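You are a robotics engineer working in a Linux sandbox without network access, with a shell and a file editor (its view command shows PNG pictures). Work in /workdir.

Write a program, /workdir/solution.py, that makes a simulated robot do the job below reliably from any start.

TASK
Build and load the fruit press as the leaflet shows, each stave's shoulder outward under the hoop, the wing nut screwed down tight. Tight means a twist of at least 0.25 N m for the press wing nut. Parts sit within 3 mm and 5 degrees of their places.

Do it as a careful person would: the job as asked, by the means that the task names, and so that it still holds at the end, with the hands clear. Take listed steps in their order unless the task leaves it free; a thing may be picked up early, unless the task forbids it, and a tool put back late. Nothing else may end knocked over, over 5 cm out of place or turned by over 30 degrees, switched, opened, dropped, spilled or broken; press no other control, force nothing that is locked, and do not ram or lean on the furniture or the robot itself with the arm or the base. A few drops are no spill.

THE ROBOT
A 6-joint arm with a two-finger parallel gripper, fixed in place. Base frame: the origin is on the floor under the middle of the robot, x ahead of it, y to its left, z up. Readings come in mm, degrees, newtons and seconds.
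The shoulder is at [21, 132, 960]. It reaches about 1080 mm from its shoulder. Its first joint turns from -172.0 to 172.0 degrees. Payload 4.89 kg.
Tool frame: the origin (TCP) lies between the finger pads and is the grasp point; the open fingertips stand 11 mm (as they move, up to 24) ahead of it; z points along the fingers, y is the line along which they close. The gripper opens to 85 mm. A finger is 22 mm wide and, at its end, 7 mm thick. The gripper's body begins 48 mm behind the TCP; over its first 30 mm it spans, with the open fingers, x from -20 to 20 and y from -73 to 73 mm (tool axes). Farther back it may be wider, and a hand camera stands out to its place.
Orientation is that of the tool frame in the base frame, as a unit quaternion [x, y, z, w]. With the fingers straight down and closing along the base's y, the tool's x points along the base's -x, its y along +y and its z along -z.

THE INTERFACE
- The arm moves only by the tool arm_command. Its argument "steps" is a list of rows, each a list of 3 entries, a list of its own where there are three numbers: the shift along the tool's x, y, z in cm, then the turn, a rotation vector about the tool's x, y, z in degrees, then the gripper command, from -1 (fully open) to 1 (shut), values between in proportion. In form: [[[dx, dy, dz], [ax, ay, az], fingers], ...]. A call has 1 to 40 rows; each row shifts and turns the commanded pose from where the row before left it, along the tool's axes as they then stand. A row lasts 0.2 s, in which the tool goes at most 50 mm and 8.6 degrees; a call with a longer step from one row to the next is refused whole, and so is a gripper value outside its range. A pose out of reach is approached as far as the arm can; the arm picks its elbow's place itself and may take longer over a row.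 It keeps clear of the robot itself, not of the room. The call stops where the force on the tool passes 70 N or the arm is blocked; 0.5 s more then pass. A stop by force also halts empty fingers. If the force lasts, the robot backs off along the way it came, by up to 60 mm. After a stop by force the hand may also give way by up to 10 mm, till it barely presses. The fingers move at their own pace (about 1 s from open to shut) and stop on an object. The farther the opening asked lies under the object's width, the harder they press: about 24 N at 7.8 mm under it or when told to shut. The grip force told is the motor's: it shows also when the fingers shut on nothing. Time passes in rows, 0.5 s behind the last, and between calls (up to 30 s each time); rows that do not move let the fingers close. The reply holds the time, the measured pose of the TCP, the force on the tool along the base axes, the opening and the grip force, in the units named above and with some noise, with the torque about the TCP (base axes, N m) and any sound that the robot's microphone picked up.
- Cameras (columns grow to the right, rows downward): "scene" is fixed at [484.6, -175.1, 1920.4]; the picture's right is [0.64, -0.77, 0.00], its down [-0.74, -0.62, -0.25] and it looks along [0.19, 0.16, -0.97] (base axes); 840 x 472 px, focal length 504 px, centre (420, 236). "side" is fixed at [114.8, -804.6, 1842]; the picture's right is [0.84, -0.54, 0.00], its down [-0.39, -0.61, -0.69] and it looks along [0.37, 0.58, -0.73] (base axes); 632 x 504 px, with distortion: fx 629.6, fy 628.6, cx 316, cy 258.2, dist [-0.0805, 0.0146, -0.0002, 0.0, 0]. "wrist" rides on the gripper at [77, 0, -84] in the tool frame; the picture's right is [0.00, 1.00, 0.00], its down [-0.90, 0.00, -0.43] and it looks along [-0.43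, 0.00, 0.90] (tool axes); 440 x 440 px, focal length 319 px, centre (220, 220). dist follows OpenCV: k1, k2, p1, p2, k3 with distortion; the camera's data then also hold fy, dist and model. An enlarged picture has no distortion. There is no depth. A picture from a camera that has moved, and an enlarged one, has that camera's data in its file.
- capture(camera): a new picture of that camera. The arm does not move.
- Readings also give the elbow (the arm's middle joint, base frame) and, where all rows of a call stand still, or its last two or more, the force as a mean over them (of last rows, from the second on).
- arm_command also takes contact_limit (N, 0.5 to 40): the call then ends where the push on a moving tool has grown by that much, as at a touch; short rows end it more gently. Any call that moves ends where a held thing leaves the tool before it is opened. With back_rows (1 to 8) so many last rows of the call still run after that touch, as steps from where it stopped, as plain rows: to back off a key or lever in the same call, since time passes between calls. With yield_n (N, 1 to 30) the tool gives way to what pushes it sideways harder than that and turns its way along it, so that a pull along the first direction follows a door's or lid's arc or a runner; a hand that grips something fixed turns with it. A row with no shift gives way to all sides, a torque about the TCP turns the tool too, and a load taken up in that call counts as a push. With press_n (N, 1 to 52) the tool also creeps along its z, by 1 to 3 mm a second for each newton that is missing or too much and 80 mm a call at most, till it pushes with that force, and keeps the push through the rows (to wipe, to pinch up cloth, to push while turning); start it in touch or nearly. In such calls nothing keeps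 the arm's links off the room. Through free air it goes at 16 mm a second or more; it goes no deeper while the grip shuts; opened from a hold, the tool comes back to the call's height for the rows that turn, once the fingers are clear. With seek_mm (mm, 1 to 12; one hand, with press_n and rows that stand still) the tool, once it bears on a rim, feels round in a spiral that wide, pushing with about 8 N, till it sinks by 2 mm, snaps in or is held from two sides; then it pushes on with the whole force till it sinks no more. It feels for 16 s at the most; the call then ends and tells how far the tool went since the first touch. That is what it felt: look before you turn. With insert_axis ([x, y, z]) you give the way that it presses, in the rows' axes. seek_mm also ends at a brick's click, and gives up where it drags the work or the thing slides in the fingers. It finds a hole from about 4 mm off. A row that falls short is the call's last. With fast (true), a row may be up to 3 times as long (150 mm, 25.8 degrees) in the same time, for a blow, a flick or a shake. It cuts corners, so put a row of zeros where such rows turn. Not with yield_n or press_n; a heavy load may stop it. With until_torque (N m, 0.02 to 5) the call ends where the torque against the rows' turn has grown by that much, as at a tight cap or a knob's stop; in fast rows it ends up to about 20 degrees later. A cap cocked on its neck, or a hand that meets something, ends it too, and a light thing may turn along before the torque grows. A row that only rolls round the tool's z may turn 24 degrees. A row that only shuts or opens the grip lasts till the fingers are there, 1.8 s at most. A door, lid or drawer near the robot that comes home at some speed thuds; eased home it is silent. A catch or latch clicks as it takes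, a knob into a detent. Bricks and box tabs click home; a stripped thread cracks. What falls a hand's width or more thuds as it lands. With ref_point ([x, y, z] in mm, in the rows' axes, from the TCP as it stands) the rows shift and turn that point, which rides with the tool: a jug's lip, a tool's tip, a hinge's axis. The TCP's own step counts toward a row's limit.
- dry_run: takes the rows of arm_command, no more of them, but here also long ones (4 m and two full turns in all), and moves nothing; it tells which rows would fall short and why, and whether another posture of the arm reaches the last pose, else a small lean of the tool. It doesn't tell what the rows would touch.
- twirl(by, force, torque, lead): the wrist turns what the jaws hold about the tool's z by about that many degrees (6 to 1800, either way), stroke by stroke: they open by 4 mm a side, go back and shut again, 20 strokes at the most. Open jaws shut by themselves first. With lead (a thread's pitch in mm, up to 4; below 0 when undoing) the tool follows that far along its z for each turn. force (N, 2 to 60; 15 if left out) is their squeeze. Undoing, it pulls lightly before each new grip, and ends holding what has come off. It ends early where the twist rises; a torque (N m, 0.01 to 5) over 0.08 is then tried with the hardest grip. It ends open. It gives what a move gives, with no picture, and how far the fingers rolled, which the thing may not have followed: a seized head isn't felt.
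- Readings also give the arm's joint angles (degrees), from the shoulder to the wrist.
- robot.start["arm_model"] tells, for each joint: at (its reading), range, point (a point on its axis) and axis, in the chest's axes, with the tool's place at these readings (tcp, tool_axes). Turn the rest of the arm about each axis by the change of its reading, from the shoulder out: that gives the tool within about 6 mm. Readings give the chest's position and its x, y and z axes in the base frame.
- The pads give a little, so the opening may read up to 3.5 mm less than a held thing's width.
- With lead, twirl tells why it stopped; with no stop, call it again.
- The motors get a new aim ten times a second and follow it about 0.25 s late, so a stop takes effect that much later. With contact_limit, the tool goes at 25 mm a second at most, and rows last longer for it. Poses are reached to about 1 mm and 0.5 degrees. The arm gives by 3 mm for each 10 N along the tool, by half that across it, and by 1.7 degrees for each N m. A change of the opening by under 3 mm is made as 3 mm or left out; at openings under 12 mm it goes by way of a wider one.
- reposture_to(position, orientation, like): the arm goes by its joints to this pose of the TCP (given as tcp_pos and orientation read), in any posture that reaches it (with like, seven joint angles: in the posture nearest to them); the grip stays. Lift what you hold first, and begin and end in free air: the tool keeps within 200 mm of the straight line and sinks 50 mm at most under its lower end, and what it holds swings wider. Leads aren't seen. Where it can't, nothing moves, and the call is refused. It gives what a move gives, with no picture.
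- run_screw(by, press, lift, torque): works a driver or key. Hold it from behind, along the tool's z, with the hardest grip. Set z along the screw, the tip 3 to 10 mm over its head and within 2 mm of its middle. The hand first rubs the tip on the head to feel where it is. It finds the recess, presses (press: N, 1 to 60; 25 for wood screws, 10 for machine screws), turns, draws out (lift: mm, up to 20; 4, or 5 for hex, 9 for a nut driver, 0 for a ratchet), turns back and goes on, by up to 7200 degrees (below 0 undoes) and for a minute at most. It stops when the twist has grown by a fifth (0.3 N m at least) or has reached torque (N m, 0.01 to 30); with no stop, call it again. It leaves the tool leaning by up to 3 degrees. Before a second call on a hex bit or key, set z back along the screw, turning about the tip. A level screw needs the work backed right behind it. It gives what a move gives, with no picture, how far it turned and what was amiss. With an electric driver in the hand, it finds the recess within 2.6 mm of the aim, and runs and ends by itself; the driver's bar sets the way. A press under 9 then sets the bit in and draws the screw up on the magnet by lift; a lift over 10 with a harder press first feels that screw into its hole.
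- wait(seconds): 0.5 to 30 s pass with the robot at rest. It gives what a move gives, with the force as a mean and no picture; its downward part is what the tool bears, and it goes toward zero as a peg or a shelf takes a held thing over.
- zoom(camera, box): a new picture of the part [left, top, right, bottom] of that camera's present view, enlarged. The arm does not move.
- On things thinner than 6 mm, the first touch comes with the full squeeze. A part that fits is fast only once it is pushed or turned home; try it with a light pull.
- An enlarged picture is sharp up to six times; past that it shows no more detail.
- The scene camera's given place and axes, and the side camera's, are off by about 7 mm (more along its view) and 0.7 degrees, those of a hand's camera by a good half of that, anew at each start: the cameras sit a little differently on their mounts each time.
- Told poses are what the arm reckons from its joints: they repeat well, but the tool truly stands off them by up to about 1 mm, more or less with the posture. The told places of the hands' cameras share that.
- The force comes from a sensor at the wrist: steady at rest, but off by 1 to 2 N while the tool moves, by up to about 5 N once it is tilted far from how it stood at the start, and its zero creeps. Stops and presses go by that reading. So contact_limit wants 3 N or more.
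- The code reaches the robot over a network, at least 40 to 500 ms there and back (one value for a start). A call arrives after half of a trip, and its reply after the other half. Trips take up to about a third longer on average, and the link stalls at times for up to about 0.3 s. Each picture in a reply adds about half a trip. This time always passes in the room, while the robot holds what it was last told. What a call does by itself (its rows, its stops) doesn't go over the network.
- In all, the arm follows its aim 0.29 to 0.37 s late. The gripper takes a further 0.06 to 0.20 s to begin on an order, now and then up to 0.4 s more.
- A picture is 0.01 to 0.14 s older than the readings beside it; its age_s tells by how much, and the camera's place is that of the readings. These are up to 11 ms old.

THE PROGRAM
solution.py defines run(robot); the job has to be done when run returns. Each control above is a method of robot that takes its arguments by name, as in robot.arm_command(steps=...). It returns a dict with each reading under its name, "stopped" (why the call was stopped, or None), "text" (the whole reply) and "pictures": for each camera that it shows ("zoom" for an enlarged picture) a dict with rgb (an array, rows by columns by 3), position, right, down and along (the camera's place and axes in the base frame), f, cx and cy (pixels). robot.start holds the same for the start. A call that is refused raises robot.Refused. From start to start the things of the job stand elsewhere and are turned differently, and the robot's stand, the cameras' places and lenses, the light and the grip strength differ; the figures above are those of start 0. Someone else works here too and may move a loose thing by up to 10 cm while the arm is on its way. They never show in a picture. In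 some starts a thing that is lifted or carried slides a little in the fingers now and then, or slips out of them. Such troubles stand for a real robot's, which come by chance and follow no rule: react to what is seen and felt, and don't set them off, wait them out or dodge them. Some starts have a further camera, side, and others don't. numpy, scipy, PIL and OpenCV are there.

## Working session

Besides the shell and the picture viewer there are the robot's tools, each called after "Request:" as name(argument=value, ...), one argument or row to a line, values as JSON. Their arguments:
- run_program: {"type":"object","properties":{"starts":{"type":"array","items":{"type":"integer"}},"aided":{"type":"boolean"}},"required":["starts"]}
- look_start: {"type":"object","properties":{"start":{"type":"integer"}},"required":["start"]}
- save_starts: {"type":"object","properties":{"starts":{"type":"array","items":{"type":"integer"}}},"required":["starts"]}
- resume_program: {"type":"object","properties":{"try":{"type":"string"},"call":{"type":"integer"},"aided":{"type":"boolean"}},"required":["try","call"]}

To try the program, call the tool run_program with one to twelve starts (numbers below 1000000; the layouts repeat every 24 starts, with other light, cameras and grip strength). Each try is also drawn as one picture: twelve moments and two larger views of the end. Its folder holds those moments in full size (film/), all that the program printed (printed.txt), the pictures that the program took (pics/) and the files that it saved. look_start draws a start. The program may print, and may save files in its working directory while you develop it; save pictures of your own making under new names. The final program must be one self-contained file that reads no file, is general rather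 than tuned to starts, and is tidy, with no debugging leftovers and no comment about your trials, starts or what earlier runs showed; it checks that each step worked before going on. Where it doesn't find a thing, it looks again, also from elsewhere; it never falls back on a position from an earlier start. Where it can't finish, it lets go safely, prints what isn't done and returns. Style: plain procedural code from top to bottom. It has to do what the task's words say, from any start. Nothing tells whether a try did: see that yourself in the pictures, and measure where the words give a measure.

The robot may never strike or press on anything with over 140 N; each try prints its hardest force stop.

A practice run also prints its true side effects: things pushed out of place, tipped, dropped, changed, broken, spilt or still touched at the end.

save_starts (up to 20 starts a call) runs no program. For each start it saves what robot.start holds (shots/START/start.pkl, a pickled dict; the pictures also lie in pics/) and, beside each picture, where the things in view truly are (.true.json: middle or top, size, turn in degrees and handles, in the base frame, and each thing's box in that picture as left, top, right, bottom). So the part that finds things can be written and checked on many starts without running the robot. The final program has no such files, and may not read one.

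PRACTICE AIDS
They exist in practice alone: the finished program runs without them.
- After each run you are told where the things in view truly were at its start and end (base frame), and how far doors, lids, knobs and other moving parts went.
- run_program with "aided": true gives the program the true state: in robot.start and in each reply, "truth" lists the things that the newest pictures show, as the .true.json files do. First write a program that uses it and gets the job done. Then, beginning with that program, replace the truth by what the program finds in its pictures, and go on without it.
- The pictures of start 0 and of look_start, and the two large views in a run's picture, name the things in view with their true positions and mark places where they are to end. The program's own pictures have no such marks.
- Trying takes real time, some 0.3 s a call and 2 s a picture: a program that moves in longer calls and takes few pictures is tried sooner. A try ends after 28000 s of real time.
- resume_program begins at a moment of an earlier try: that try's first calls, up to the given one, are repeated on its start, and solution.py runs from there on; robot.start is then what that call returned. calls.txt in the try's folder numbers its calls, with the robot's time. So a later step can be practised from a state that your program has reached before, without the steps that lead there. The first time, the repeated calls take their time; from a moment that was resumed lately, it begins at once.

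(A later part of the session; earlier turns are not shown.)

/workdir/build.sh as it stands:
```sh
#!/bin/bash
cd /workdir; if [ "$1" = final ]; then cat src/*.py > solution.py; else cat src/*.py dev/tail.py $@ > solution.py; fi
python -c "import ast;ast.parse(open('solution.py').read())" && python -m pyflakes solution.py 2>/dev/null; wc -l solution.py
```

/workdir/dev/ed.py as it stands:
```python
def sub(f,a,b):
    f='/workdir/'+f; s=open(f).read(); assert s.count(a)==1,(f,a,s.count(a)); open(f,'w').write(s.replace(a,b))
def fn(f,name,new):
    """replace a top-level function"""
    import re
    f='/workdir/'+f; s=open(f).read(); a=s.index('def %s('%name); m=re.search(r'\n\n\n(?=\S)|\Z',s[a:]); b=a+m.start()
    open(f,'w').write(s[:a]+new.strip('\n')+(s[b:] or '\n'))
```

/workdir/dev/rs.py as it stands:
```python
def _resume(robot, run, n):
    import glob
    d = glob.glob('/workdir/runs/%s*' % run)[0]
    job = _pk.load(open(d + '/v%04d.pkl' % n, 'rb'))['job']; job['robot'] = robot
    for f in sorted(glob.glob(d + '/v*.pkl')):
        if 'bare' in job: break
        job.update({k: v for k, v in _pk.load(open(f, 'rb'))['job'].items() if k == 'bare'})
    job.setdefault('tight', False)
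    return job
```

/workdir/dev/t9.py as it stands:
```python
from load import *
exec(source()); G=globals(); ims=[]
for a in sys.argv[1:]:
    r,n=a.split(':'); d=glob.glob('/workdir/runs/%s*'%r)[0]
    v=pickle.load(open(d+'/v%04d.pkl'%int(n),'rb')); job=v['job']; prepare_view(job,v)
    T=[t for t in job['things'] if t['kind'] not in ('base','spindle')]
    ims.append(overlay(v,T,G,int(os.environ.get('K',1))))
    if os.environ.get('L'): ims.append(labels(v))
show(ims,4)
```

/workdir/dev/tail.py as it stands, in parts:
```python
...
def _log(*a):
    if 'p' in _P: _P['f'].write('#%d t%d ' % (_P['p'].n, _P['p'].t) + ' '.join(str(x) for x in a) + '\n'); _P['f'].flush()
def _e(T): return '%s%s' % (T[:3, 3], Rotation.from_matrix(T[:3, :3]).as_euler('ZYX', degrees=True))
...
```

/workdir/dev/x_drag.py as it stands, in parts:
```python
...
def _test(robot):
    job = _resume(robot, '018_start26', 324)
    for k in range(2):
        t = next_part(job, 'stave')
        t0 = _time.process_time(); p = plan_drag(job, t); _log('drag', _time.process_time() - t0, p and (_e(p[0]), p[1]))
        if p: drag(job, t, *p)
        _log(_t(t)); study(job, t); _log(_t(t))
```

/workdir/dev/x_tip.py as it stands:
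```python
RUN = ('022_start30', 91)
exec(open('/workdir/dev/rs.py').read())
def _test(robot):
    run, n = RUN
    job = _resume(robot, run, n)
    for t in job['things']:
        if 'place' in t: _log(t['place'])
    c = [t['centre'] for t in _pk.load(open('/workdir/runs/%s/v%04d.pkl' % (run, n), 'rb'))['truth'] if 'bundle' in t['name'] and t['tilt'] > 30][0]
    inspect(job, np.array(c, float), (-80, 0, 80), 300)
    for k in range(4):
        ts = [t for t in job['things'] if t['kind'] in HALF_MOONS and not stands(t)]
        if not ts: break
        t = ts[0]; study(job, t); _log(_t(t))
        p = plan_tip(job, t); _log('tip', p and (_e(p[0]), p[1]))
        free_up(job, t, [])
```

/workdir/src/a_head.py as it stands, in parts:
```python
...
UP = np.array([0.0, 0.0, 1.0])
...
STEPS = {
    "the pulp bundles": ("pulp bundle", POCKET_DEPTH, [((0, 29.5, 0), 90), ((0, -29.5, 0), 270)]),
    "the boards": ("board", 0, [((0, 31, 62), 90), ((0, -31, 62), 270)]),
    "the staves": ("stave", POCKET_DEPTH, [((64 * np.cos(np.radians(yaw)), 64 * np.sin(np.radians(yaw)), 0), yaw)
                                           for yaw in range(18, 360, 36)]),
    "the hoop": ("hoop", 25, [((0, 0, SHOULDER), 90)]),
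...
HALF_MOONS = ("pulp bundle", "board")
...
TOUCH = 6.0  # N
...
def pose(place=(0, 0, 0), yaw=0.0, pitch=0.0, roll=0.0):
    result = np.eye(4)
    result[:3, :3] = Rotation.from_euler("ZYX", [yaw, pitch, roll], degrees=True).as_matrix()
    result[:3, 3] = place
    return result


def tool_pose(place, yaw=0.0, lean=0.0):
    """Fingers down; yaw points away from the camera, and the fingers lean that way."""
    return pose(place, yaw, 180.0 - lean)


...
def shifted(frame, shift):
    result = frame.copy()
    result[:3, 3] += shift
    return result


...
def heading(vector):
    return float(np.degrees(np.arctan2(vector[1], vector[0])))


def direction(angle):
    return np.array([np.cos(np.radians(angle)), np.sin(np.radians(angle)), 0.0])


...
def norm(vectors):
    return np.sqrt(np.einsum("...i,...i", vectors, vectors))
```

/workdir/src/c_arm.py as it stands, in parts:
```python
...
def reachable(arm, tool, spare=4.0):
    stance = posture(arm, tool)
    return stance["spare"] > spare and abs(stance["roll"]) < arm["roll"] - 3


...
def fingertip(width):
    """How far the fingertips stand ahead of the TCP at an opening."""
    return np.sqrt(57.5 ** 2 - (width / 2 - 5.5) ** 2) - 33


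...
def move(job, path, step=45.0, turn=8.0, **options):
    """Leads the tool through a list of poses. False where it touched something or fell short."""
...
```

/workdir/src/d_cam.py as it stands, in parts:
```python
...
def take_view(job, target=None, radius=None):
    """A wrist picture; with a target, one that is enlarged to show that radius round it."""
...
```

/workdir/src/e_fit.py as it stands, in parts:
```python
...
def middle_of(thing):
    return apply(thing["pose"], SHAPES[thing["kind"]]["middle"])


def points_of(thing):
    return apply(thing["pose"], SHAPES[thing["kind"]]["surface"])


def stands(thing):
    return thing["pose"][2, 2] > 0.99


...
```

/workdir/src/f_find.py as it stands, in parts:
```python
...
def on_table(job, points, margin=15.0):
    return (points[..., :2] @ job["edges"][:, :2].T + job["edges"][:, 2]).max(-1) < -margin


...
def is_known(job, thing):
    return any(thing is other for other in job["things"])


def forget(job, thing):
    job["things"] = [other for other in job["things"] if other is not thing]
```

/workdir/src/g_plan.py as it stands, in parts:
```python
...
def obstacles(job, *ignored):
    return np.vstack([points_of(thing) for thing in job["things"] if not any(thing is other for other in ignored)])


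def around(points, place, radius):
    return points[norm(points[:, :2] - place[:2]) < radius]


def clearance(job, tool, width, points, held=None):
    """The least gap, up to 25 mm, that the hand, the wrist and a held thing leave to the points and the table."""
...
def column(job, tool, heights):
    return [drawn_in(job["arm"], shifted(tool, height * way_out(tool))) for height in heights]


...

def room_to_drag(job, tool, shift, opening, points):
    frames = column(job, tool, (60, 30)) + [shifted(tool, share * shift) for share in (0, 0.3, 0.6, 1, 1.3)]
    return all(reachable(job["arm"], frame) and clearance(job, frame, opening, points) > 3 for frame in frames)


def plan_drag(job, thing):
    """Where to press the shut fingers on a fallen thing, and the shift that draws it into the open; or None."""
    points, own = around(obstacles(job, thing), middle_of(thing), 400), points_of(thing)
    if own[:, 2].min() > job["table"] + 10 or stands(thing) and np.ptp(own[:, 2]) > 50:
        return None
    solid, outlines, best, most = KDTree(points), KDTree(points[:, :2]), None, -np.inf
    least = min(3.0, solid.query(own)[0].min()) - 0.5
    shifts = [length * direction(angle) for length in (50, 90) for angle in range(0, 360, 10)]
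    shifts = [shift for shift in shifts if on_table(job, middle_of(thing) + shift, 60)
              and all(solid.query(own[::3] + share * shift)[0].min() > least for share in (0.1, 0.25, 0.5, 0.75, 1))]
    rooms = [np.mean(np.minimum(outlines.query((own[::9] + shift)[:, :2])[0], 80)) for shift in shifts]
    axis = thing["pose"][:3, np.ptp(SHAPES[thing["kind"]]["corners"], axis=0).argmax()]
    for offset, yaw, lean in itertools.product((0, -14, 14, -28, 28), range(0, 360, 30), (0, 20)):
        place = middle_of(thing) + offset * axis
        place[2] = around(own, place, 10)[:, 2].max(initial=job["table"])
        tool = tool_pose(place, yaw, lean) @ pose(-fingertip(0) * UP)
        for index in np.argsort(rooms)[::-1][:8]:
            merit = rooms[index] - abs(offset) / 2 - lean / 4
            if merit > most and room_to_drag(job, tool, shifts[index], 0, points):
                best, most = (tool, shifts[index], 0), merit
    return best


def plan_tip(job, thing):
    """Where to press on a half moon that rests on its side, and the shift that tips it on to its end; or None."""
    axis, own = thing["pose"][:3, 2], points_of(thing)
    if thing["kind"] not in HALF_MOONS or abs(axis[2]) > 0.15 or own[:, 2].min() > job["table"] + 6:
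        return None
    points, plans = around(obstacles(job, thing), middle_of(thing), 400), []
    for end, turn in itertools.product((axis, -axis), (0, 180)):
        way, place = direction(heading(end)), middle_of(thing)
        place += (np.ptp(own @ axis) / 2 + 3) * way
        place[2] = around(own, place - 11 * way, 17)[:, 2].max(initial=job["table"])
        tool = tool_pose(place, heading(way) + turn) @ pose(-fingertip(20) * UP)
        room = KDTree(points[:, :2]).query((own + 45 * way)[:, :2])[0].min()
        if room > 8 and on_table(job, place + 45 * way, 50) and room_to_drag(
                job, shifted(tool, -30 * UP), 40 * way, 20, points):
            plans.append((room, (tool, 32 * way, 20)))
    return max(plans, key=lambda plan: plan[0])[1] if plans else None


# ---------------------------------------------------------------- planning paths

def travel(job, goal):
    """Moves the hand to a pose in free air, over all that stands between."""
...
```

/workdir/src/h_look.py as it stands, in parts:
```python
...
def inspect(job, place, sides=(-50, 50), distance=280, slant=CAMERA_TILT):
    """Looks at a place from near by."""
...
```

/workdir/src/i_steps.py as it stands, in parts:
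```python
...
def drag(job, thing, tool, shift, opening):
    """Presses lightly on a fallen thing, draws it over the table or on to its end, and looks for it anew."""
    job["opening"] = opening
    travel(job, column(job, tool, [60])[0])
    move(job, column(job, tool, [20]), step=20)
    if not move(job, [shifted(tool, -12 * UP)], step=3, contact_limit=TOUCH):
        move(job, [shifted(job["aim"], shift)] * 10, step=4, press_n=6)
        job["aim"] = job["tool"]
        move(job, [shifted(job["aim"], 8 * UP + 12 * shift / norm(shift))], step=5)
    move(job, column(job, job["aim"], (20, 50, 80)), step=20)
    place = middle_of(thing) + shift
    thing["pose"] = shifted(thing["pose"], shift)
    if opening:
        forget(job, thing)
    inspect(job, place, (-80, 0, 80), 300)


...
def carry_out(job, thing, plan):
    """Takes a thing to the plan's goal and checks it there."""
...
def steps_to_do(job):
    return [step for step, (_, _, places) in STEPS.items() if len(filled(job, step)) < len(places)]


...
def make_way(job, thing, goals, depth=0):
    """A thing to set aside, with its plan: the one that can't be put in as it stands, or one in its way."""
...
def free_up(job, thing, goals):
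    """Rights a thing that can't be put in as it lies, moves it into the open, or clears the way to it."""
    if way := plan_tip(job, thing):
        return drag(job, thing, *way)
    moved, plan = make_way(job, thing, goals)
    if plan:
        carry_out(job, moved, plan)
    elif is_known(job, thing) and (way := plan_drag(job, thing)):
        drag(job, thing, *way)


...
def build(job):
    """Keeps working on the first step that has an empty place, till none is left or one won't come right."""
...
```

Request:
resume_program(
  try="022_start30",
  call=91,
  aided=true,
)

```text
start 30: the program ran to its end; ended at 438 s after 86 calls; force stops 0; side effects: none; picture: runs/025_start30/film.png
truly, at the start (base frame, mm): oak stave middle [775.0, 474.0, 792.0], turned 14.0 degrees; oak stave middle [651.0, -35.0, 792.0], turned 30.0 degrees; oak stave middle [670.0, 17.0, 792.0], turned -72.0 degrees; oak stave middle [824.0, 409.0, 792.0], turned -136.0 degrees; oak stave middle [920.0, 16.0, 792.0], turned -100.0 degrees; oak stave middle [994.0, 195.0, 792.0], turned 61.0 degrees; oak stave middle [979.0, 303.0, 792.0], turned -175.0 degrees; oak stave middle [963.0, 22.0, 792.0], turned -5.0 degrees; oak stave middle [855.0, 457.0, 792.0], turned -100.0 degrees; oak stave middle [642.0, 64.0, 792.0], turned -71.0 degrees; pulp bundle middle [743.0, 117.0, 771.0], turned -82.0 degrees; half-moon board middle [730.0, 285.0, 747.0], turned -90.0 degrees; pulp bundle middle [724.0, 209.0, 771.0], turned -91.0 degrees; half-moon board middle [721.0, 353.0, 747.0], turned -84.0 degrees; press block middle [676.0, -360.0, 751.0], turned 132.0 degrees; press block middle [644.0, -112.0, 751.0], turned 86.0 degrees
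truly, at the end (base frame, mm): oak stave middle [775.0, 474.0, 792.0], turned 14.0 degrees; oak stave middle [651.0, -35.0, 792.0], turned 30.0 degrees; oak stave middle [670.0, 17.0, 792.0], turned -72.0 degrees; oak stave middle [824.0, 409.0, 792.0], turned -136.0 degrees; oak stave middle [920.0, 16.0, 792.0], turned -100.0 degrees; oak stave middle [994.0, 195.0, 792.0], turned 61.0 degrees; oak stave middle [979.0, 303.0, 792.0], turned -175.0 degrees; oak stave middle [963.0, 22.0, 792.0], turned -5.0 degrees; oak stave middle [855.0, 457.0, 792.0], turned -100.0 degrees; oak stave middle [642.0, 64.0, 792.0], turned -71.0 degrees; pulp bundle middle [810.0, -79.0, 813.0], turned -90.0 degrees; half-moon board middle [730.0, 285.0, 747.0], turned -90.0 degrees; pulp bundle middle [728.0, 108.0, 760.0], turned -26.0 degrees; half-moon board middle [721.0, 353.0, 747.0], turned -84.0 degrees; press block middle [676.0, -360.0, 751.0], turned 132.0 degrees; press block middle [644.0, -112.0, 751.0], turned 86.0 degrees
```

```bash
cd /workdir && ./lg 025; grep -v 'capt' runs/025*/calls.log | cut -c1-190 | tail -22
```

```text
#0 ('the pulp bundles', 1)
#6 inspect 4s [732. 104.] [2, 4, 6] pu85 st87 st86 st73 
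#14 inspect 3s [732. 104.] [8, 10, 12, 14] pu78 st81 st83 st73 
#14 pulp bundle [744.5 131.8 757.8][168.6 83.8 -76.6] s0.78
#14 tip ('[745.7 134.6 804.6][-114.7 0. -180.]', ([13.4, 29.1, 0.]))
#26 inspect 2s [745. 134.] [22, 24, 26] pu83 st89 st93 bo89 
#26 drag None pulp bundle [757.8 160.9 757.8][168.6 83.8 -76.6] s0.78
#34 inspect 2s [732. 106.] [28, 30, 32, 34] pu76 st82 st84 st73 
#34 pulp bundle [745.3 133.9 758.][167. 83.7 -77.5] s0.77
#34 tip ('[746.6 136.6 804.8][-115.4 0. -180.]', ([13.7, 28.9, 0.]))
#46 inspect 3s [746. 136.] [42, 44, 46] pu84 st91 st95 bo90 
#46 drag None pulp bundle [759. 162.8 758.][167. 83.7 -77.5] s0.77
#54 inspect 2s [733. 107.] [48, 50, 52, 54] pu79 st80 st85 st73 
#54 pulp bundle [745.5 133.9 758.][164.7 83.8 -79.7] s0.79
#54 tip ('[746.8 136.6 804.8][-115.5 0. -180.]', ([13.8, 28.9, 0.]))
#66 inspect 3s [746. 136.] [62, 64, 66] pu84 st91 st94 bo89 
#66 drag None pulp bundle [759.3 162.8 758.][164.7 83.8 -79.7] s0.79
#74 inspect 2s [732. 106.] [68, 70, 72, 74] pu79 st80 st84 st73 
#74 pulp bundle [745.4 133.8 757.9][167.5 83.7 -76.9] s0.80
#74 tip ('[746.7 136.6 804.7][-115.5 0. -180.]', ([13.8, 28.9, 0.]))
#86 inspect 3s [746. 136.] [82, 84, 86] pu82 st90 st95 bo89 
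#86 drag None pulp bundle [759.1 162.7 757.9][167.5 83.7 -76.9] s0.80
#86 END cpu 27
#55 arm_ {'steps': 17} t359.6 p[747.2, 136.3, 864.3] F[0.3, 0.5, 0.3] T[-0.06, 0.05, 0.01] w19.6/0.1  
#56 arm_ {'steps': 3} t360.9 p[747.2, 136.3, 824.7] F[-0.1, 0.1, 0.5] T[-0.01, -0.02, 0.02] w19.6/0.2  
#57 arm_ {'steps': 12, 'contact_limit': 6.0} t363.4 p[747.4, 136.4, 806.6] F[0.2, 0.3, 0.8] T[-0.04, 0.05, 0.01] w19.6/0.4 stopped in row 9: TOUCH 
#58 arm_ {'steps': 18, 'press_n': 6} t367.7 p[760.8, 165.0, 773.7] F[-0.3, -0.2, 0.5] T[0.03, -0.05, 0.01] w19.6/0.2  
#59 arm_ {'steps': 4} t369.2 p[765.7, 176.5, 782.1] F[-0.1, 0.1, 0.0] T[-0.03, -0.02, 0.01] w19.6/0.1  
#60 arm_ {'steps': 7} t371.3 p[765.8, 176.3, 861.8] F[-0.1, 0.3, 0.1] T[-0.02, 0.0, 0.0] w19.6/0.0  
#61 arm_ {'steps': 25} t377.0 p[727.8, 184.5, 953.0] F[0.1, 0.5, -0.1] T[-0.06, 0.0, 0.01] w85.1/0.1  
#63 arm_ {'steps': 14} t380.8 p[695.9, 125.4, 953.5] F[0.6, 0.4, 0.1] T[-0.06, 0.1, 0.01] w85.1/0.1  
#65 arm_ {'steps': 14} t384.5 p[747.6, 83.9, 952.8] F[0.1, 0.4, -0.4] T[-0.06, 0.01, 0.0] w85.1/0.1  
#67 arm_ {'steps': 37} t395.3 p[756.1, 155.8, 890.4] F[-0.3, 0.4, 0.1] T[-0.06, -0.04, 0.04] w85.1/0.1  
#69 arm_ {'steps': 14} t399.1 p[688.3, 138.0, 890.6] F[0.4, -0.2, 1.0] T[0.05, 0.07, 0.01] w85.1/0.1  
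#71 arm_ {'steps': 16} t403.2 p[700.4, 62.9, 889.7] F[0.0, 0.2, 0.6] T[-0.05, 0.02, 0.0] w85.1/0.0  
#73 arm_ {'steps': 14} t407.0 p[769.9, 67.1, 889.4] F[0.0, 0.0, -0.1] T[-0.01, 0.01, 0.0] w85.1/0.0  
#75 arm_ {'steps': 17} t413.2 p[746.4, 136.7, 864.2] F[0.1, 0.2, 0.1] T[-0.05, 0.01, 0.01] w20.0/0.1  
#76 arm_ {'steps': 3} t414.5 p[746.7, 136.5, 824.6] F[-0.2, 0.0, 0.2] T[-0.02, -0.04, 0.02] w20.0/0.1  
#77 arm_ {'steps': 12, 'contact_limit': 6.0} t417.0 p[746.7, 136.7, 806.7] F[-0.2, 0.1, 0.7] T[-0.02, 0.01, 0.02] w20.0/0.1 stopped in row 9: TOUCH 
#78 arm_ {'steps': 18, 'press_n': 6} t421.3 p[760.1, 165.3, 772.4] F[0.3, 0.1, 0.5] T[-0.01, 0.04, 0.01] w20.0/0.2  
#79 arm_ {'steps': 4} t422.8 p[765.5, 176.7, 780.1] F[-0.2, -0.2, -0.2] T[0.01, -0.05, 0.01] w20.0/0.1  
#80 arm_ {'steps': 6} t424.8 p[765.0, 176.2, 860.7] F[-0.2, 0.6, -0.3] T[-0.09, -0.03, 0.0] w20.0/0.0  
#81 arm_ {'steps': 25} t430.6 p[727.5, 184.3, 953.2] F[0.2, 0.7, -0.2] T[-0.09, 0.03, 0.01] w85.1/0.0  
#83 arm_ {'steps': 14} t434.4 p[695.5, 125.6, 953.3] F[-0.1, 0.0, -0.2] T[-0.01, 0.0, -0.01] w85.1/0.0  
#85 arm_ {'steps': 14} t438.1 p[747.1, 83.3, 953.8] F[-0.3, 0.4, -0.2] T[-0.07, -0.04, 0.02] w85.1/0.1  
```

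```bash
cd /workdir && python - <<'E'
import sys; sys.path.insert(0,'dev')
from ed import *
sub('src/i_steps.py','''        move(job, [shifted(job["aim"], shift)] * 10, step=4, press_n=6)''','''        move(job, [job["aim"]] * 6 + [shifted(job["aim"], shift)] * 10, step=2 if opening else 4, press_n=6)''')
sub('src/g_plan.py','''(np.ptp(own @ axis) / 2 + 3) * way''','''(np.ptp(own @ axis) / 2 - 1) * way''')
sub('dev/x_tip.py','range(4)','range(2)')
E
./build.sh dev/x_tip.py
```

```text
1871 solution.py
```

Request:
resume_program(
  try="022_start30",
  call=91,
  aided=true,
)

```text
start 30: the program ran to its end; ended at 334 s after 46 calls; force stops 0; side effects: none; picture: runs/026_start30/film.png
truly, at the start (base frame, mm): oak stave middle [775.0, 474.0, 792.0], turned 14.0 degrees; oak stave middle [651.0, -35.0, 792.0], turned 30.0 degrees; oak stave middle [670.0, 17.0, 792.0], turned -72.0 degrees; oak stave middle [824.0, 409.0, 792.0], turned -136.0 degrees; oak stave middle [920.0, 16.0, 792.0], turned -100.0 degrees; oak stave middle [994.0, 195.0, 792.0], turned 61.0 degrees; oak stave middle [979.0, 303.0, 792.0], turned -175.0 degrees; oak stave middle [963.0, 22.0, 792.0], turned -5.0 degrees; oak stave middle [855.0, 457.0, 792.0], turned -100.0 degrees; oak stave middle [642.0, 64.0, 792.0], turned -71.0 degrees; pulp bundle middle [743.0, 117.0, 771.0], turned -82.0 degrees; half-moon board middle [730.0, 285.0, 747.0], turned -90.0 degrees; pulp bundle middle [724.0, 209.0, 771.0], turned -91.0 degrees; half-moon board middle [721.0, 353.0, 747.0], turned -84.0 degrees; press block middle [676.0, -360.0, 751.0], turned 132.0 degrees; press block middle [644.0, -112.0, 751.0], turned 86.0 degrees
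truly, at the end (base frame, mm): oak stave middle [775.0, 474.0, 792.0], turned 14.0 degrees; oak stave middle [651.0, -35.0, 792.0], turned 30.0 degrees; oak stave middle [670.0, 17.0, 792.0], turned -72.0 degrees; oak stave middle [824.0, 409.0, 792.0], turned -136.0 degrees; oak stave middle [920.0, 16.0, 792.0], turned -100.0 degrees; oak stave middle [994.0, 195.0, 792.0], turned 61.0 degrees; oak stave middle [979.0, 303.0, 792.0], turned -175.0 degrees; oak stave middle [963.0, 22.0, 792.0], turned -5.0 degrees; oak stave middle [855.0, 457.0, 792.0], turned -100.0 degrees; oak stave middle [642.0, 64.0, 792.0], turned -71.0 degrees; pulp bundle middle [810.0, -79.0, 813.0], turned -90.0 degrees; half-moon board middle [730.0, 285.0, 747.0], turned -90.0 degrees; pulp bundle middle [731.0, 103.0, 760.0], turned 154.0 degrees; half-moon board middle [721.0, 353.0, 747.0], turned -84.0 degrees; press block middle [676.0, -360.0, 751.0], turned 132.0 degrees; press block middle [644.0, -112.0, 751.0], turned 86.0 degrees
```

```bash
cd /workdir && ./lg 026; grep -E 'press_n|contact' runs/026*/calls.log | cut -c1-190 | tail -22
```

```text
#0 ('the pulp bundles', 1)
#6 inspect 2s [732. 104.] [2, 4, 6] pu85 st86 st86 st75 
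#14 inspect 2s [732. 104.] [8, 10, 12, 14] pu76 st78 st83 st75 
#14 pulp bundle [744.6 131.7 757.7][169.4 83.8 -75.7] s0.76
#14 tip ('[744.2 130.8 804.7][-114.9 0. -180.]', ([13.5, 29. , 0.]))
#26 inspect 3s [745. 134.] [22, 24, 26] pu83 st89 st91 bo88 
#26 drag None pulp bundle [758.1 160.7 757.7][169.4 83.8 -75.7] s0.76
#34 inspect 2s [732. 104.] [28, 30, 32, 34] pu77 st81 st83 st75 
#34 pulp bundle [744.1 131.5 757.9][169.1 83.6 -76.3] s0.77
#34 tip ('[743.7 130.6 804.9][-114.5 0. -180.]', ([13.3, 29.1, 0.]))
#46 inspect 3s [745. 133.] [42, 44, 46] pu84 st89 st93 bo89 
#46 drag None pulp bundle [757.4 160.6 757.9][169.1 83.6 -76.3] s0.77
#46 END cpu 14
#17 arm_ {'steps': 12, 'contact_limit': 6.0} t253.2 p[744.0, 131.0, 806.9] F[-0.2, 0.5, 1.3] T[-0.05, 0.0, 0.02] w19.6/0.1 stopped in row 9: TOUCH 
#18 arm_ {'steps': 33, 'press_n': 6} t260.5 p[758.5, 160.4, 768.8] F[0.3, 0.0, 0.4] T[0.0, 0.04, 0.02] w19.6/0.0  
#37 arm_ {'steps': 12, 'contact_limit': 6.0} t310.1 p[743.7, 130.6, 806.7] F[0.3, 0.7, 1.1] T[-0.06, 0.08, 0.01] w19.6/0.2 stopped in row 9: TOUCH 
#38 arm_ {'steps': 32, 'press_n': 6} t317.1 p[757.2, 159.3, 769.5] F[0.0, -0.3, 0.4] T[0.04, -0.01, 0.02] w19.6/0.0  
```

```bash
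cd /workdir && cat > dev/x_tip2.py <<'E'
exec(open('/workdir/dev/rs.py').read())
def _test(robot):
    job = _resume(robot, '026_start30', 14)
    t = [t for t in job['things'] if t['kind'] in HALF_MOONS and not stands(t)][0]
    tool, shift, opening = plan_tip(job, t)
    job["opening"] = opening
    travel(job, column(job, tool, [60])[0])
    move(job, column(job, tool, [20]), step=20)
    move(job, [shifted(tool, -12 * UP)], step=3, contact_limit=TOUCH)
    move(job, [job['aim']] * 6, press_n=6)
    for k in range(9):
        job['aim'] = job['tool']
        v = take_view(job)
        _log(job['tool'][:3, 3], [(t['centre'], t['tilt']) for t in robot.truth if 'bundle' in t['name'] and t['centre'][1] > 0])
        move(job, [shifted(job['aim'], shift / 6)] * 2, step=2, press_n=6)
E
./build.sh dev/x_tip2.py
```

```text
1871 solution.py
```

Request:
resume_program(
  try="026_start30",
  call=105,
  aided=true,
)

```text
start 30: the program ran to its end; ended at 271 s after 22 calls; force stops 0; side effects: none; picture: runs/027_start30/film.png
truly, at the start (base frame, mm): oak stave middle [775.0, 474.0, 792.0], turned 14.0 degrees; oak stave middle [651.0, -35.0, 792.0], turned 30.0 degrees; oak stave middle [670.0, 17.0, 792.0], turned -72.0 degrees; oak stave middle [824.0, 409.0, 792.0], turned -136.0 degrees; oak stave middle [920.0, 16.0, 792.0], turned -100.0 degrees; oak stave middle [994.0, 195.0, 792.0], turned 61.0 degrees; oak stave middle [979.0, 303.0, 792.0], turned -175.0 degrees; oak stave middle [963.0, 22.0, 792.0], turned -5.0 degrees; oak stave middle [855.0, 457.0, 792.0], turned -100.0 degrees; oak stave middle [642.0, 64.0, 792.0], turned -71.0 degrees; pulp bundle middle [743.0, 117.0, 771.0], turned -82.0 degrees; half-moon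 board middle [730.0, 285.0, 747.0], turned -90.0 degrees; pulp bundle middle [724.0, 209.0, 771.0], turned -91.0 degrees; half-moon board middle [721.0, 353.0, 747.0], turned -84.0 degrees; press block middle [676.0, -360.0, 751.0], turned 132.0 degrees; press block middle [644.0, -112.0, 751.0], turned 86.0 degrees
truly, at the end (base frame, mm): oak stave middle [775.0, 474.0, 792.0], turned 14.0 degrees; oak stave middle [651.0, -35.0, 792.0], turned 30.0 degrees; oak stave middle [670.0, 17.0, 792.0], turned -72.0 degrees; oak stave middle [824.0, 409.0, 792.0], turned -136.0 degrees; oak stave middle [920.0, 16.0, 792.0], turned -100.0 degrees; oak stave middle [994.0, 195.0, 792.0], turned 61.0 degrees; oak stave middle [979.0, 303.0, 792.0], turned -175.0 degrees; oak stave middle [963.0, 22.0, 792.0], turned -5.0 degrees; oak stave middle [855.0, 457.0, 792.0], turned -100.0 degrees; oak stave middle [642.0, 64.0, 792.0], turned -71.0 degrees; pulp bundle middle [810.0, -79.0, 813.0], turned -90.0 degrees; half-moon board middle [730.0, 285.0, 747.0], turned -90.0 degrees; pulp bundle middle [732.0, 104.0, 760.0], turned 155.0 degrees; half-moon board middle [721.0, 353.0, 747.0], turned -84.0 degrees; press block middle [676.0, -360.0, 751.0], turned 132.0 degrees; press block middle [644.0, -112.0, 751.0], turned 86.0 degrees
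```

```bash
cd /workdir && ./lg 027; grep -E 'press_n|contact' runs/027*/calls.log | cut -c1-190 | tail -22; head -3 runs/026*/calls.txt; tail -2 runs/026*/calls.txt; cd dev; python t9.py $(ls ../runs/027*/v*.pkl | sed 's/.*v0*\([0-9]*\).pkl/027:\1/' | head -8)
```

```text
#5 [744.1 130.6 806.8] [([732.0, 104.0, 760.0], 90)]
#7 [746.7 135.1 806.6] [([733.0, 107.0, 763.0], 97)]
#9 [748.9 140.1 806.9] [([734.0, 109.0, 766.0], 104)]
#11 [751.3 145.1 806.7] [([736.0, 112.0, 768.0], 111)]
#13 [753.9 149.4 799.9] [([732.0, 104.0, 760.0], 90)]
#15 [756.3 154.5 787.2] [([732.0, 104.0, 760.0], 90)]
#17 [758.1 159.8 775.4] [([732.0, 104.0, 760.0], 90)]
#19 [761. 164. 764.2] [([732.0, 104.0, 760.0], 90)]
#21 [763.3 168.1 764.3] [([732.0, 104.0, 760.0], 90)]
#22 END cpu 2
#3 arm_ {'steps': 12, 'contact_limit': 6.0} t252.1 p[744.1, 130.6, 806.9] F[-0.4, 0.3, 0.8] T[-0.03, -0.03, 0.01] w19.6/0.2 stopped in row 9: TOUCH 
#4 arm_ {'steps': 7, 'press_n': 6} t254.2 p[744.1, 130.6, 806.8] F[-1.6, 0.1, 6.6] T[0.0, 0.19, 0.0] w20.0/1.5  
#6 arm_ {'steps': 5, 'press_n': 6} t256.1 p[746.7, 135.1, 806.6] F[-2.7, -0.6, 5.7] T[-0.03, 0.16, 0.0] w20.0/1.2  
#8 arm_ {'steps': 5, 'press_n': 6} t258.0 p[748.9, 140.1, 806.9] F[-1.8, -0.3, 5.9] T[0.01, 0.14, -0.01] w20.0/0.2  
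#10 arm_ {'steps': 5, 'press_n': 6} t259.9 p[751.3, 145.1, 806.7] F[-1.3, 0.9, 5.7] T[-0.02, 0.16, -0.01] w20.0/1.1  
#12 arm_ {'steps': 5, 'press_n': 6} t261.7 p[753.9, 149.4, 799.9] F[-0.1, 0.2, 0.3] T[-0.03, -0.02, 0.0] w19.6/0.0  
#14 arm_ {'steps': 5, 'press_n': 6} t263.6 p[756.3, 154.5, 787.2] F[0.1, 0.3, -0.1] T[-0.04, 0.02, 0.01] w19.6/0.1  
#16 arm_ {'steps': 5, 'press_n': 6} t265.5 p[758.1, 159.8, 775.4] F[-0.4, -0.2, 0.0] T[0.03, -0.05, 0.01] w19.6/0.0  
#18 arm_ {'steps': 5, 'press_n': 6} t267.4 p[761.0, 164.0, 764.2] F[-0.6, 0.1, 2.9] T[-0.05, 0.04, 0.01] w19.6/0.3  
#20 arm_ {'steps': 5, 'press_n': 6} t269.3 p[763.3, 168.1, 764.3] F[-0.9, -2.5, 5.1] T[0.0, 0.04, 0.04] w19.6/0.0  
#22 arm_ {'steps': 5, 'press_n': 6} t271.2 p[765.4, 172.9, 764.4] F[-0.8, -3.3, 5.4] T[0.03, 0.03, 0.03] w19.6/0.1  
1 1.1 s arm_command
2 3.1 s arm_command
3 3.3 s capture
136 334.0 s arm_command
137 334.1 s capture
```

View /workdir/m0.png

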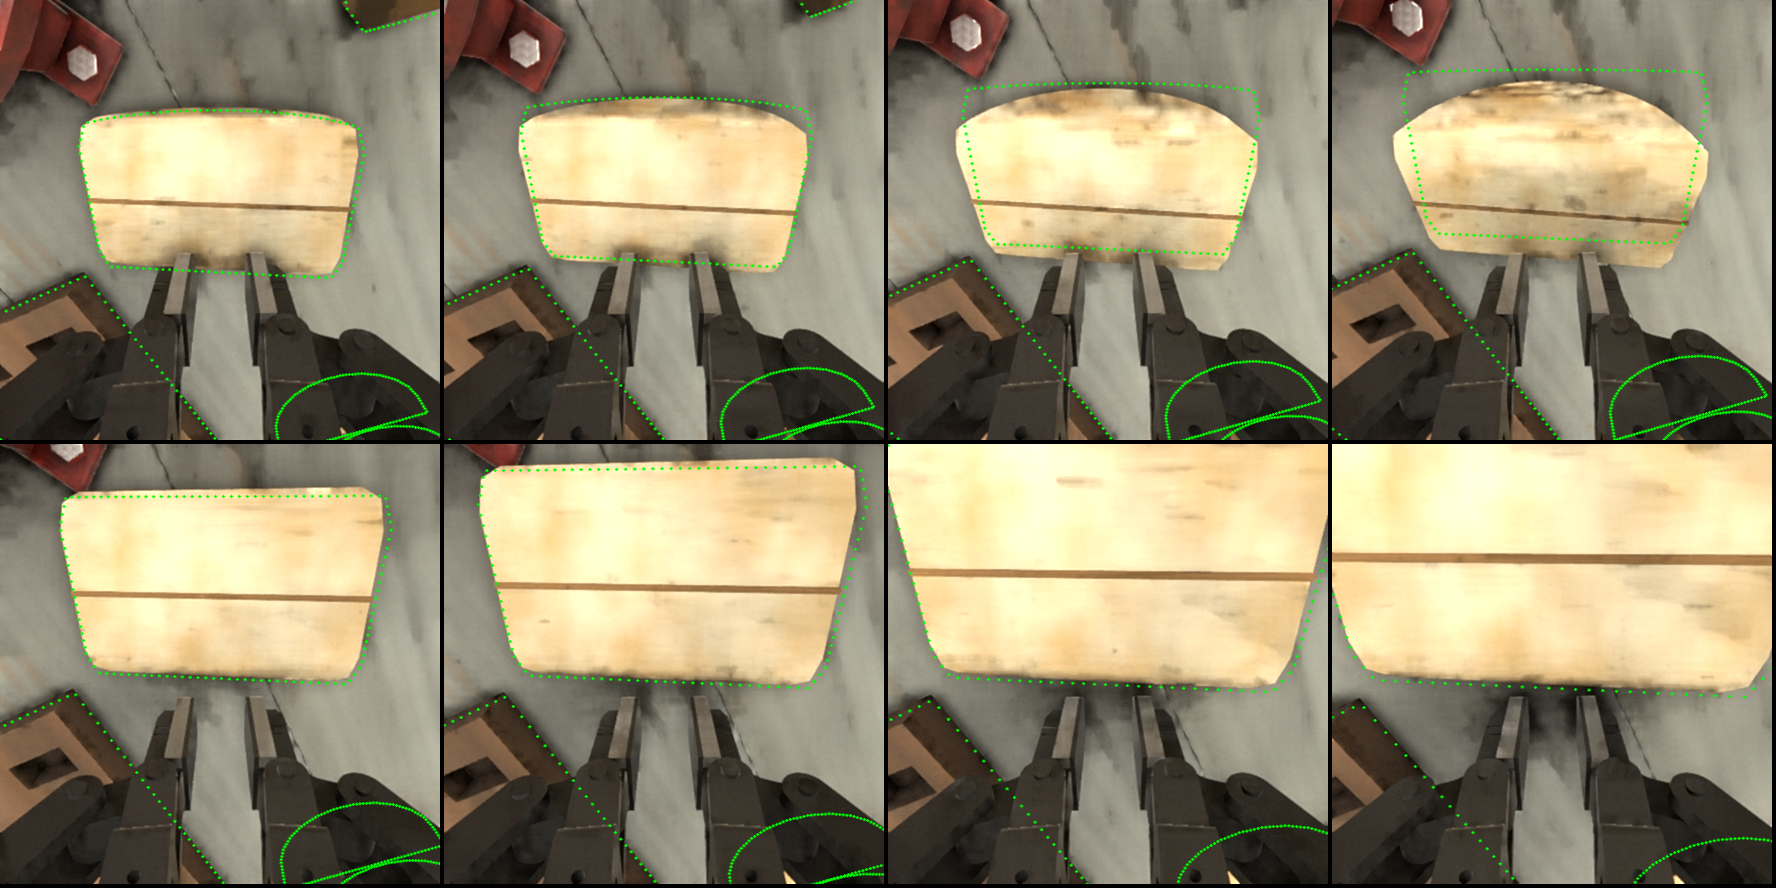

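```bash
cd /workdir && cat > dev/x_tip2.py <<'E'
exec(open('/workdir/dev/rs.py').read())
def _test(robot):
    job = _resume(robot, '026_start30', 14)
    t = [t for t in job['things'] if t['kind'] in HALF_MOONS and not stands(t)][0]
    tool0, shift, opening = plan_tip(job, t)
    def tr():
        take_view(job); r = [t for t in robot.truth if 'bundle' in t['name'] and t['centre'][1] > 0][0]
        _log(job['tool'][:3, 3], r['centre'], r['tilt']); return r
    c0 = np.array([732, 104, 760.])
    for back, press in ((5, 8), (10, 8), (7, 12)):
        c = np.array(tr()['centre'])
        tool = shifted(tool0, -back * shift / 32 + (c - c0) * (1, 1, 0))
        job["opening"] = opening
        travel(job, column(job, tool, [60])[0])
        move(job, column(job, tool, [20]), step=20)
        move(job, [shifted(tool, -12 * UP)], step=3, contact_limit=TOUCH)
        move(job, [job['aim']] * 4 + [shifted(job['aim'], shift * 0.5)], step=4, press_n=press)
        for k in range(4):
            job['aim'] = job['tool']; r = tr()
            move(job, [shifted(job['aim'], shift / 4)], step=4, press_n=press)
        job['aim'] = job['tool']; r = tr()
        move(job, [shifted(job["aim"], 8 * UP + 12 * shift / norm(shift))], step=5)
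        move(job, column(job, job["aim"], (20, 50, 80)), step=20)
        if abs(tr()['tilt'] - 90) > 30: break
E
./build.sh dev/x_tip2.py
```

```text
1880 solution.py
```

Request:
resume_program(
  try="026_start30",
  call=105,
  aided=true,
)

```text
start 30: the program ran to its end; ended at 304 s after 51 calls; force stops 0; side effects: none; picture: runs/028_start30/film.png
truly, at the start (base frame, mm): oak stave middle [775.0, 474.0, 792.0], turned 14.0 degrees; oak stave middle [651.0, -35.0, 792.0], turned 30.0 degrees; oak stave middle [670.0, 17.0, 792.0], turned -72.0 degrees; oak stave middle [824.0, 409.0, 792.0], turned -136.0 degrees; oak stave middle [920.0, 16.0, 792.0], turned -100.0 degrees; oak stave middle [994.0, 195.0, 792.0], turned 61.0 degrees; oak stave middle [979.0, 303.0, 792.0], turned -175.0 degrees; oak stave middle [963.0, 22.0, 792.0], turned -5.0 degrees; oak stave middle [855.0, 457.0, 792.0], turned -100.0 degrees; oak stave middle [642.0, 64.0, 792.0], turned -71.0 degrees; pulp bundle middle [743.0, 117.0, 771.0], turned -82.0 degrees; half-moon board middle [730.0, 285.0, 747.0], turned -90.0 degrees; pulp bundle middle [724.0, 209.0, 771.0], turned -91.0 degrees; half-moon board middle [721.0, 353.0, 747.0], turned -84.0 degrees; press block middle [676.0, -360.0, 751.0], turned 132.0 degrees; press block middle [644.0, -112.0, 751.0], turned 86.0 degrees
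truly, at the end (base frame, mm): oak stave middle [775.0, 474.0, 792.0], turned 14.0 degrees; oak stave middle [651.0, -35.0, 792.0], turned 30.0 degrees; oak stave middle [670.0, 17.0, 792.0], turned -72.0 degrees; oak stave middle [824.0, 409.0, 792.0], turned -136.0 degrees; oak stave middle [920.0, 16.0, 792.0], turned -100.0 degrees; oak stave middle [994.0, 195.0, 792.0], turned 61.0 degrees; oak stave middle [979.0, 303.0, 792.0], turned -175.0 degrees; oak stave middle [963.0, 22.0, 792.0], turned -5.0 degrees; oak stave middle [855.0, 457.0, 792.0], turned -100.0 degrees; oak stave middle [642.0, 64.0, 792.0], turned -71.0 degrees; pulp bundle middle [810.0, -79.0, 813.0], turned -90.0 degrees; half-moon board middle [730.0, 285.0, 747.0], turned -90.0 degrees; pulp bundle middle [748.0, 140.0, 771.0], turned -115.0 degrees; half-moon board middle [721.0, 353.0, 747.0], turned -84.0 degrees; press block middle [676.0, -360.0, 751.0], turned 132.0 degrees; press block middle [644.0, -112.0, 751.0], turned 86.0 degrees
```

```bash
cd /workdir && ./lg 028; grep -E 'press_n|contact' runs/028*/calls.log | cut -c1-150 | tail -22
```

```text
#1 [769. 64.7 890.] [732.0, 104.0, 760.0] 90
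#6 [748.6 140.7 804.2] [731.0, 102.0, 760.0] 90
#8 [752.5 147.8 794.3] [731.0, 102.0, 760.0] 90
#10 [755.7 155. 784.8] [731.0, 102.0, 760.0] 90
#12 [759.5 162.1 774.2] [731.0, 102.0, 760.0] 90
#14 [762.9 168.8 764.6] [731.0, 102.0, 760.0] 90
#17 [767.4 180.2 853.1] [731.0, 102.0, 760.0] 90
#18 [767.4 180.2 853.1] [731.0, 102.0, 760.0] 90
#23 [745.4 134.8 809.6] [734.0, 110.0, 768.0] 111
#25 [748.7 142. 809.3] [736.0, 115.0, 771.0] 120
#27 [752.3 148.9 803.8] [730.0, 101.0, 760.0] 90
#29 [755.5 156.9 793.9] [730.0, 101.0, 760.0] 90
#31 [759.1 163.1 784.6] [730.0, 101.0, 760.0] 90
#34 [764.2 174.2 872.3] [730.0, 101.0, 760.0] 90
#35 [764.2 174.2 872.3] [730.0, 101.0, 760.0] 90
#40 [746.1 135.9 808.8] [734.0, 109.0, 768.0] 111
#42 [749.4 143.4 808.1] [736.0, 114.0, 771.0] 122
#44 [752.9 150.8 805.6] [738.0, 119.0, 773.0] 130
#46 [756.4 158.6 801.8] [741.0, 126.0, 775.0] 143
#48 [759.8 164.8 793.3] [747.0, 135.0, 773.0] 171
#51 [765.1 175.4 881.7] [748.0, 140.0, 771.0] 180
#51 END cpu 4
#4 arm_ {'steps': 12, 'contact_limit': 6.0} t252.2 p[742.3, 125.9, 806.6] F[0.0, 0.7, 0.7] T[-0.07, -0.01, 0.02] w19.6/0.1 stopped in row 9: TOUCH 
#5 arm_ {'steps': 10, 'press_n': 8} t254.9 p[748.6, 140.7, 804.2] F[-0.4, -0.2, 0.2] T[0.01, -0.06, 0.03] w19.6/0.0  
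#7 arm_ {'steps': 3, 'press_n': 8} t256.4 p[752.5, 147.8, 794.3] F[-0.2, 0.2, 0.1] T[-0.03, -0.03, 0.01] w19.6/0.1  
#9 arm_ {'steps': 3, 'press_n': 8} t258.0 p[755.7, 155.0, 784.8] F[0.1, 0.1, 0.2] T[-0.03, 0.0, 0.01] w19.6/0.1  
#11 arm_ {'steps': 3, 'press_n': 8} t259.5 p[759.5, 162.1, 774.2] F[-0.2, 0.2, 0.1] T[-0.03, -0.02, 0.03] w19.6/0.0  
#13 arm_ {'steps': 3, 'press_n': 8} t261.0 p[762.9, 168.8, 764.6] F[0.2, 0.0, -0.1] T[0.01, 0.04, 0.01] w19.6/0.0  
#21 arm_ {'steps': 12, 'contact_limit': 6.0} t272.2 p[738.3, 120.0, 806.9] F[0.0, 0.7, 1.4] T[-0.04, 0.0, 0.02] w19.6/0.1 stopped in row 10: TOUCH 
#22 arm_ {'steps': 10, 'press_n': 8} t274.9 p[745.4, 134.8, 809.6] F[-2.9, -0.2, 9.6] T[-0.04, 0.23, -0.01] w20.0/2.1  
#24 arm_ {'steps': 3, 'press_n': 8} t276.4 p[748.7, 142.0, 809.3] F[-1.6, 1.0, 6.4] T[-0.02, 0.13, -0.02] w20.0/1.2  
#26 arm_ {'steps': 3, 'press_n': 8} t277.9 p[752.3, 148.9, 803.8] F[0.3, 0.2, 0.2] T[-0.03, 0.04, 0.02] w19.6/0.1  
#28 arm_ {'steps': 3, 'press_n': 8} t279.4 p[755.5, 156.9, 793.9] F[0.4, 0.2, 0.2] T[-0.04, 0.05, 0.02] w19.6/0.1  
#30 arm_ {'steps': 3, 'press_n': 8} t280.9 p[759.1, 163.1, 784.6] F[0.0, 0.3, 0.2] T[-0.05, -0.01, 0.03] w19.6/0.1  
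#38 arm_ {'steps': 12, 'contact_limit': 6.0} t291.3 p[738.7, 120.9, 806.9] F[0.3, 0.4, 1.2] T[-0.05, 0.07, 0.01] w19.6/0.1 stopped in row 9: TOUCH 
#39 arm_ {'steps': 10, 'press_n': 12} t294.0 p[746.1, 135.9, 808.8] F[-3.7, 1.0, 12.6] T[-0.09, 0.29, -0.04] w20.5/2.3  
#41 arm_ {'steps': 3, 'press_n': 12} t295.5 p[749.4, 143.4, 808.1] F[-2.2, 3.1, 11.6] T[-0.06, 0.23, -0.05] w20.0/2.6  
#43 arm_ {'steps': 3, 'press_n': 12} t297.1 p[752.9, 150.8, 805.6] F[-1.7, 2.7, 8.5] T[0.06, 0.13, -0.06] w20.0/1.3  
#45 arm_ {'steps': 3, 'press_n': 12} t298.6 p[756.4, 158.6, 801.8] F[-0.5, 3.9, 6.2] T[0.07, 0.14, -0.05] w20.0/1.5  
#47 arm_ {'steps': 3, 'press_n': 12} t300.1 p[759.8, 164.8, 793.3] F[1.0, 0.7, -0.2] T[-0.02, 0.09, 0.02] w19.6/0.0  
```

```bash
cd /workdir && python - <<'E'
import sys; sys.path.insert(0,'dev')
from ed import *
fn('src/i_steps.py','drag','''
def drag(job, thing, plan):
    """Presses on a fallen thing, draws it over the table or on to its end, and looks for it anew."""
    tool, shift = plan["tool"], plan["shift"]
    job["opening"] = plan["opening"]
    travel(job, column(job, tool, [60])[0])
    move(job, column(job, tool, [20]), step=20)
    if not move(job, [shifted(tool, -12 * UP)], step=3, contact_limit=TOUCH):
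        move(job, [job["aim"]] * 4 + [shifted(job["aim"], shift)], step=3, press_n=plan["press"])
        job["aim"] = job["tool"]
        move(job, [shifted(job["aim"], 8 * UP + 12 * shift / norm(shift))], step=5)
    move(job, column(job, job["aim"], (20, 50, 80)), step=20)
    thing["pose"] = shifted(thing["pose"], shift)
    if plan["tips"]:
        forget(job, thing)
    inspect(job, middle_of(thing), (-80, 0, 80), 300)
''')
fn('src/g_plan.py','room_to_drag','''
def room_to_drag(job, plan, points, depth=0.0):
    frames = [shifted(plan["tool"], share * (plan["shift"] - depth * UP)) for share in (0, 0.3, 0.6, 1, 1.25)]
    return all(reachable(job["arm"], frame) and clearance(job, frame, plan["opening"], points) > 3
               for frame in column(job, plan["tool"], (60, 30)) + frames)
''')
sub('src/g_plan.py','''            if merit > most and room_to_drag(job, tool, shifts[index], 0, points):
                best, most = (tool, shifts[index], 0), merit
''','''            plan = {"tool": tool, "shift": shifts[index], "opening": 0, "press": 6, "tips": False}
            if merit > most and room_to_drag(job, plan, points):
                best, most = plan, merit
''')
fn('src/g_plan.py','plan_tip','''
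def plan_tip(job, thing):
    """Where to press on a half moon that rests on its side, and the shift that tips it on to its end; or None."""
    axis, own = thing["pose"][:3, 2], points_of(thing)
    if thing["kind"] not in HALF_MOONS or abs(axis[2]) > 0.15 or own[:, 2].min() > job["table"] + 6:
        return None
    points, best, most = around(obstacles(job, thing), middle_of(thing), 400), None, 8.0
    length, press = (48, 14) if thing["kind"] == "pulp bundle" else (28, 5)
    for end, turn in itertools.product((axis, -axis), (0, 180)):
        way = direction(heading(end))
        place = middle_of(thing) + (np.ptp(own @ axis) / 2 - 7) * way
        place[2] = around(own, place - 6 * way, 17)[:, 2].max(initial=job["table"])
        tool = tool_pose(place, heading(way) + turn) @ pose(-fingertip(20) * UP)
        plan = {"tool": tool, "shift": length * way, "opening": 20, "press": press, "tips": True}
        room = KDTree(points[:, :2]).query((own + 45 * way)[:, :2])[0].min()
        if room > most and on_table(job, place + 50 * way, 50) and room_to_drag(job, plan, points, 20):
            best, most = plan, room
    return best
''')
sub('src/i_steps.py','''    if way := plan_tip(job, thing):
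        return drag(job, thing, *way)
    moved, plan = make_way(job, thing, goals)
    if plan:
        carry_out(job, moved, plan)
    elif is_known(job, thing) and (way := plan_drag(job, thing)):
        drag(job, thing, *way)
''','''    if plan := plan_tip(job, thing):
        drag(job, thing, plan)
        return
    moved, plan = make_way(job, thing, goals)
    if plan:
        carry_out(job, moved, plan)
    elif is_known(job, thing) and (plan := plan_drag(job, thing)):
        drag(job, thing, plan)
''')
sub('dev/x_tip.py',"(_e(p[0]), p[1])","(_e(p['tool']), p['shift'])")
sub('dev/x_tip.py',"range(2)","range(4)")
sub('dev/x_tip.py',"RUN = ('022_start30', 91)","RUN = ('022_start31', 74)")
E
./build.sh dev/x_tip.py
```

```text
1875 solution.py
```

Request:
resume_program(
  try="022_start31",
  call=74,
  aided=true,
)

```text
start 31: the program ran to its end; ended at 298 s after 47 calls; force stops 0; side effects: none; picture: runs/029_start31/film.png
truly, at the start (base frame, mm): oak stave middle [915.0, 236.0, 792.0], turned 91.0 degrees; oak stave middle [810.0, 60.0, 792.0], turned -82.0 degrees; oak stave middle [535.0, 244.0, 792.0], turned -13.0 degrees; oak stave middle [857.0, 37.0, 792.0], turned -170.0 degrees; oak stave middle [812.0, -97.0, 792.0], turned -64.0 degrees; oak stave middle [638.0, 119.0, 792.0], turned 31.0 degrees; oak stave middle [978.0, 269.0, 792.0], turned -32.0 degrees; oak stave middle [877.0, 122.0, 792.0], turned 51.0 degrees; oak stave middle [930.0, 385.0, 792.0], turned -152.0 degrees; oak stave middle [849.0, -20.0, 792.0], turned 32.0 degrees; pulp bundle middle [561.0, -57.0, 771.0], turned 162.0 degrees; half-moon board middle [606.0, 354.0, 747.0], turned 92.0 degrees; pulp bundle middle [619.0, 277.0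, 771.0], turned 74.0 degrees; half-moon board middle [729.0, 475.0, 747.0], turned 17.0 degrees; press block middle [880.0, -423.0, 751.0], turned -40.0 degrees; press block middle [660.0, -523.0, 751.0], turned 98.0 degrees
truly, at the end (base frame, mm): oak stave middle [915.0, 236.0, 792.0], turned 91.0 degrees; oak stave middle [810.0, 60.0, 792.0], turned -82.0 degrees; oak stave middle [535.0, 244.0, 792.0], turned -13.0 degrees; oak stave middle [857.0, 37.0, 792.0], turned -170.0 degrees; oak stave middle [812.0, -97.0, 792.0], turned -64.0 degrees; oak stave middle [638.0, 119.0, 792.0], turned 31.0 degrees; oak stave middle [978.0, 269.0, 792.0], turned -32.0 degrees; oak stave middle [877.0, 122.0, 792.0], turned 51.0 degrees; oak stave middle [930.0, 385.0, 792.0], turned -152.0 degrees; oak stave middle [849.0, -20.0, 792.0], turned 32.0 degrees; pulp bundle middle [533.0, -122.0, 771.0], turned 167.0 degrees; half-moon board middle [606.0, 354.0, 747.0], turned 92.0 degrees; pulp bundle middle [661.0, 262.0, 771.0], turned -138.0 degrees; half-moon board middle [729.0, 475.0, 747.0], turned 17.0 degrees; press block middle [880.0, -423.0, 751.0], turned -40.0 degrees; press block middle [660.0, -523.0, 751.0], turned 98.0 degrees
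solution.py:1831: UserWarning: Gimbal lock detected. Setting third angle to zero since it is not possible to uniquely determine all angles.
  _wrap('take', lambda job, r, b, t, p: _log('TAKE', r, _t(t), _plan(p), 'w', job['width']))
```

```bash
cd /workdir && ./lg 029; grep -E 'press_n' runs/029*/calls.log | cut -c1-150 | tail -22; cat > dev/x_res.py <<'E'
exec(open('/workdir/dev/rs.py').read())
def _test(robot):
    job = _resume(robot, *RUN)
    for t in job['things']:
        if 'place' in t: _log(t['place'])
    n = len(steps_to_do(job)); global steps_to_do
    build(job)
E
cat > dev/x_res.py <<'E'
RUN = ('023_start32', 314); UNTIL = 2
exec(open('/workdir/dev/rs.py').read())
def _test(robot):
    job = _resume(robot, *RUN)
    for s in list(STEPS)[UNTIL:]: del STEPS[s]
    build(job)
E
./build.sh dev/x_res.py
```

```text
#6 inspect 3s [695. 254.] [2, 4, 6] pu83 bo91 st86 st88 
#14 inspect 2s [695. 252.] [8, 10, 12, 14] pu81 bo81 st83 st88 
#14 pulp bundle [697.4 282.5 760.5][-3.4 69.6 89.9] s0.81
#14 tip None
#14 make_way 1s pulp bundle [697.4 282.5 760.5][-3.4 69.6 89.9] s0.81 True
#19 TAKE True pulp bundle [697.4 282.5 760.5][-3.4 69.6 89.9] s0.81 grip [-15.5 2. 30.][75. 0. 90.] w61 o83 c17.1 -> [657.3 254. 761.][-138.3 90. 0.] w 62.0
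#21 carry True 0.8s [637. 233. 789.]
#22 held pu [-0. -0. 0.][0. 0. -0.] w 62.0 err [-1.7 -0.1 0.6] 90 90 
#24 lower True [2.1 -0.3 0.3]
#35 inspect 2s [635. 234.] [29, 31, 33, 35] pu84 st88 st85 bo85 
#35 pulp bundle [655.5 255. 758.5][-50.3 83.4 88.1] s0.84
#35 tip ('[650.2 250.3 805.2][-138.4 0. -180.]', ([35.9, 31.8, 0.]))
#47 inspect 1s [669. 267.] [43, 45, 47] pu89 bo89 st85 st91 
#47 drag None pulp bundle [691.4 286.8 758.5][-50.3 83.4 88.1] s0.84
#47 END cpu 14
#39 arm_ {'steps': 21, 'press_n': 14} t280.5 p[685.6, 281.7, 788.5] F[-0.3, 0.3, 0.4] T[-0.06, -0.05, 0.02] w18.8/0.0  
1866 solution.py
```

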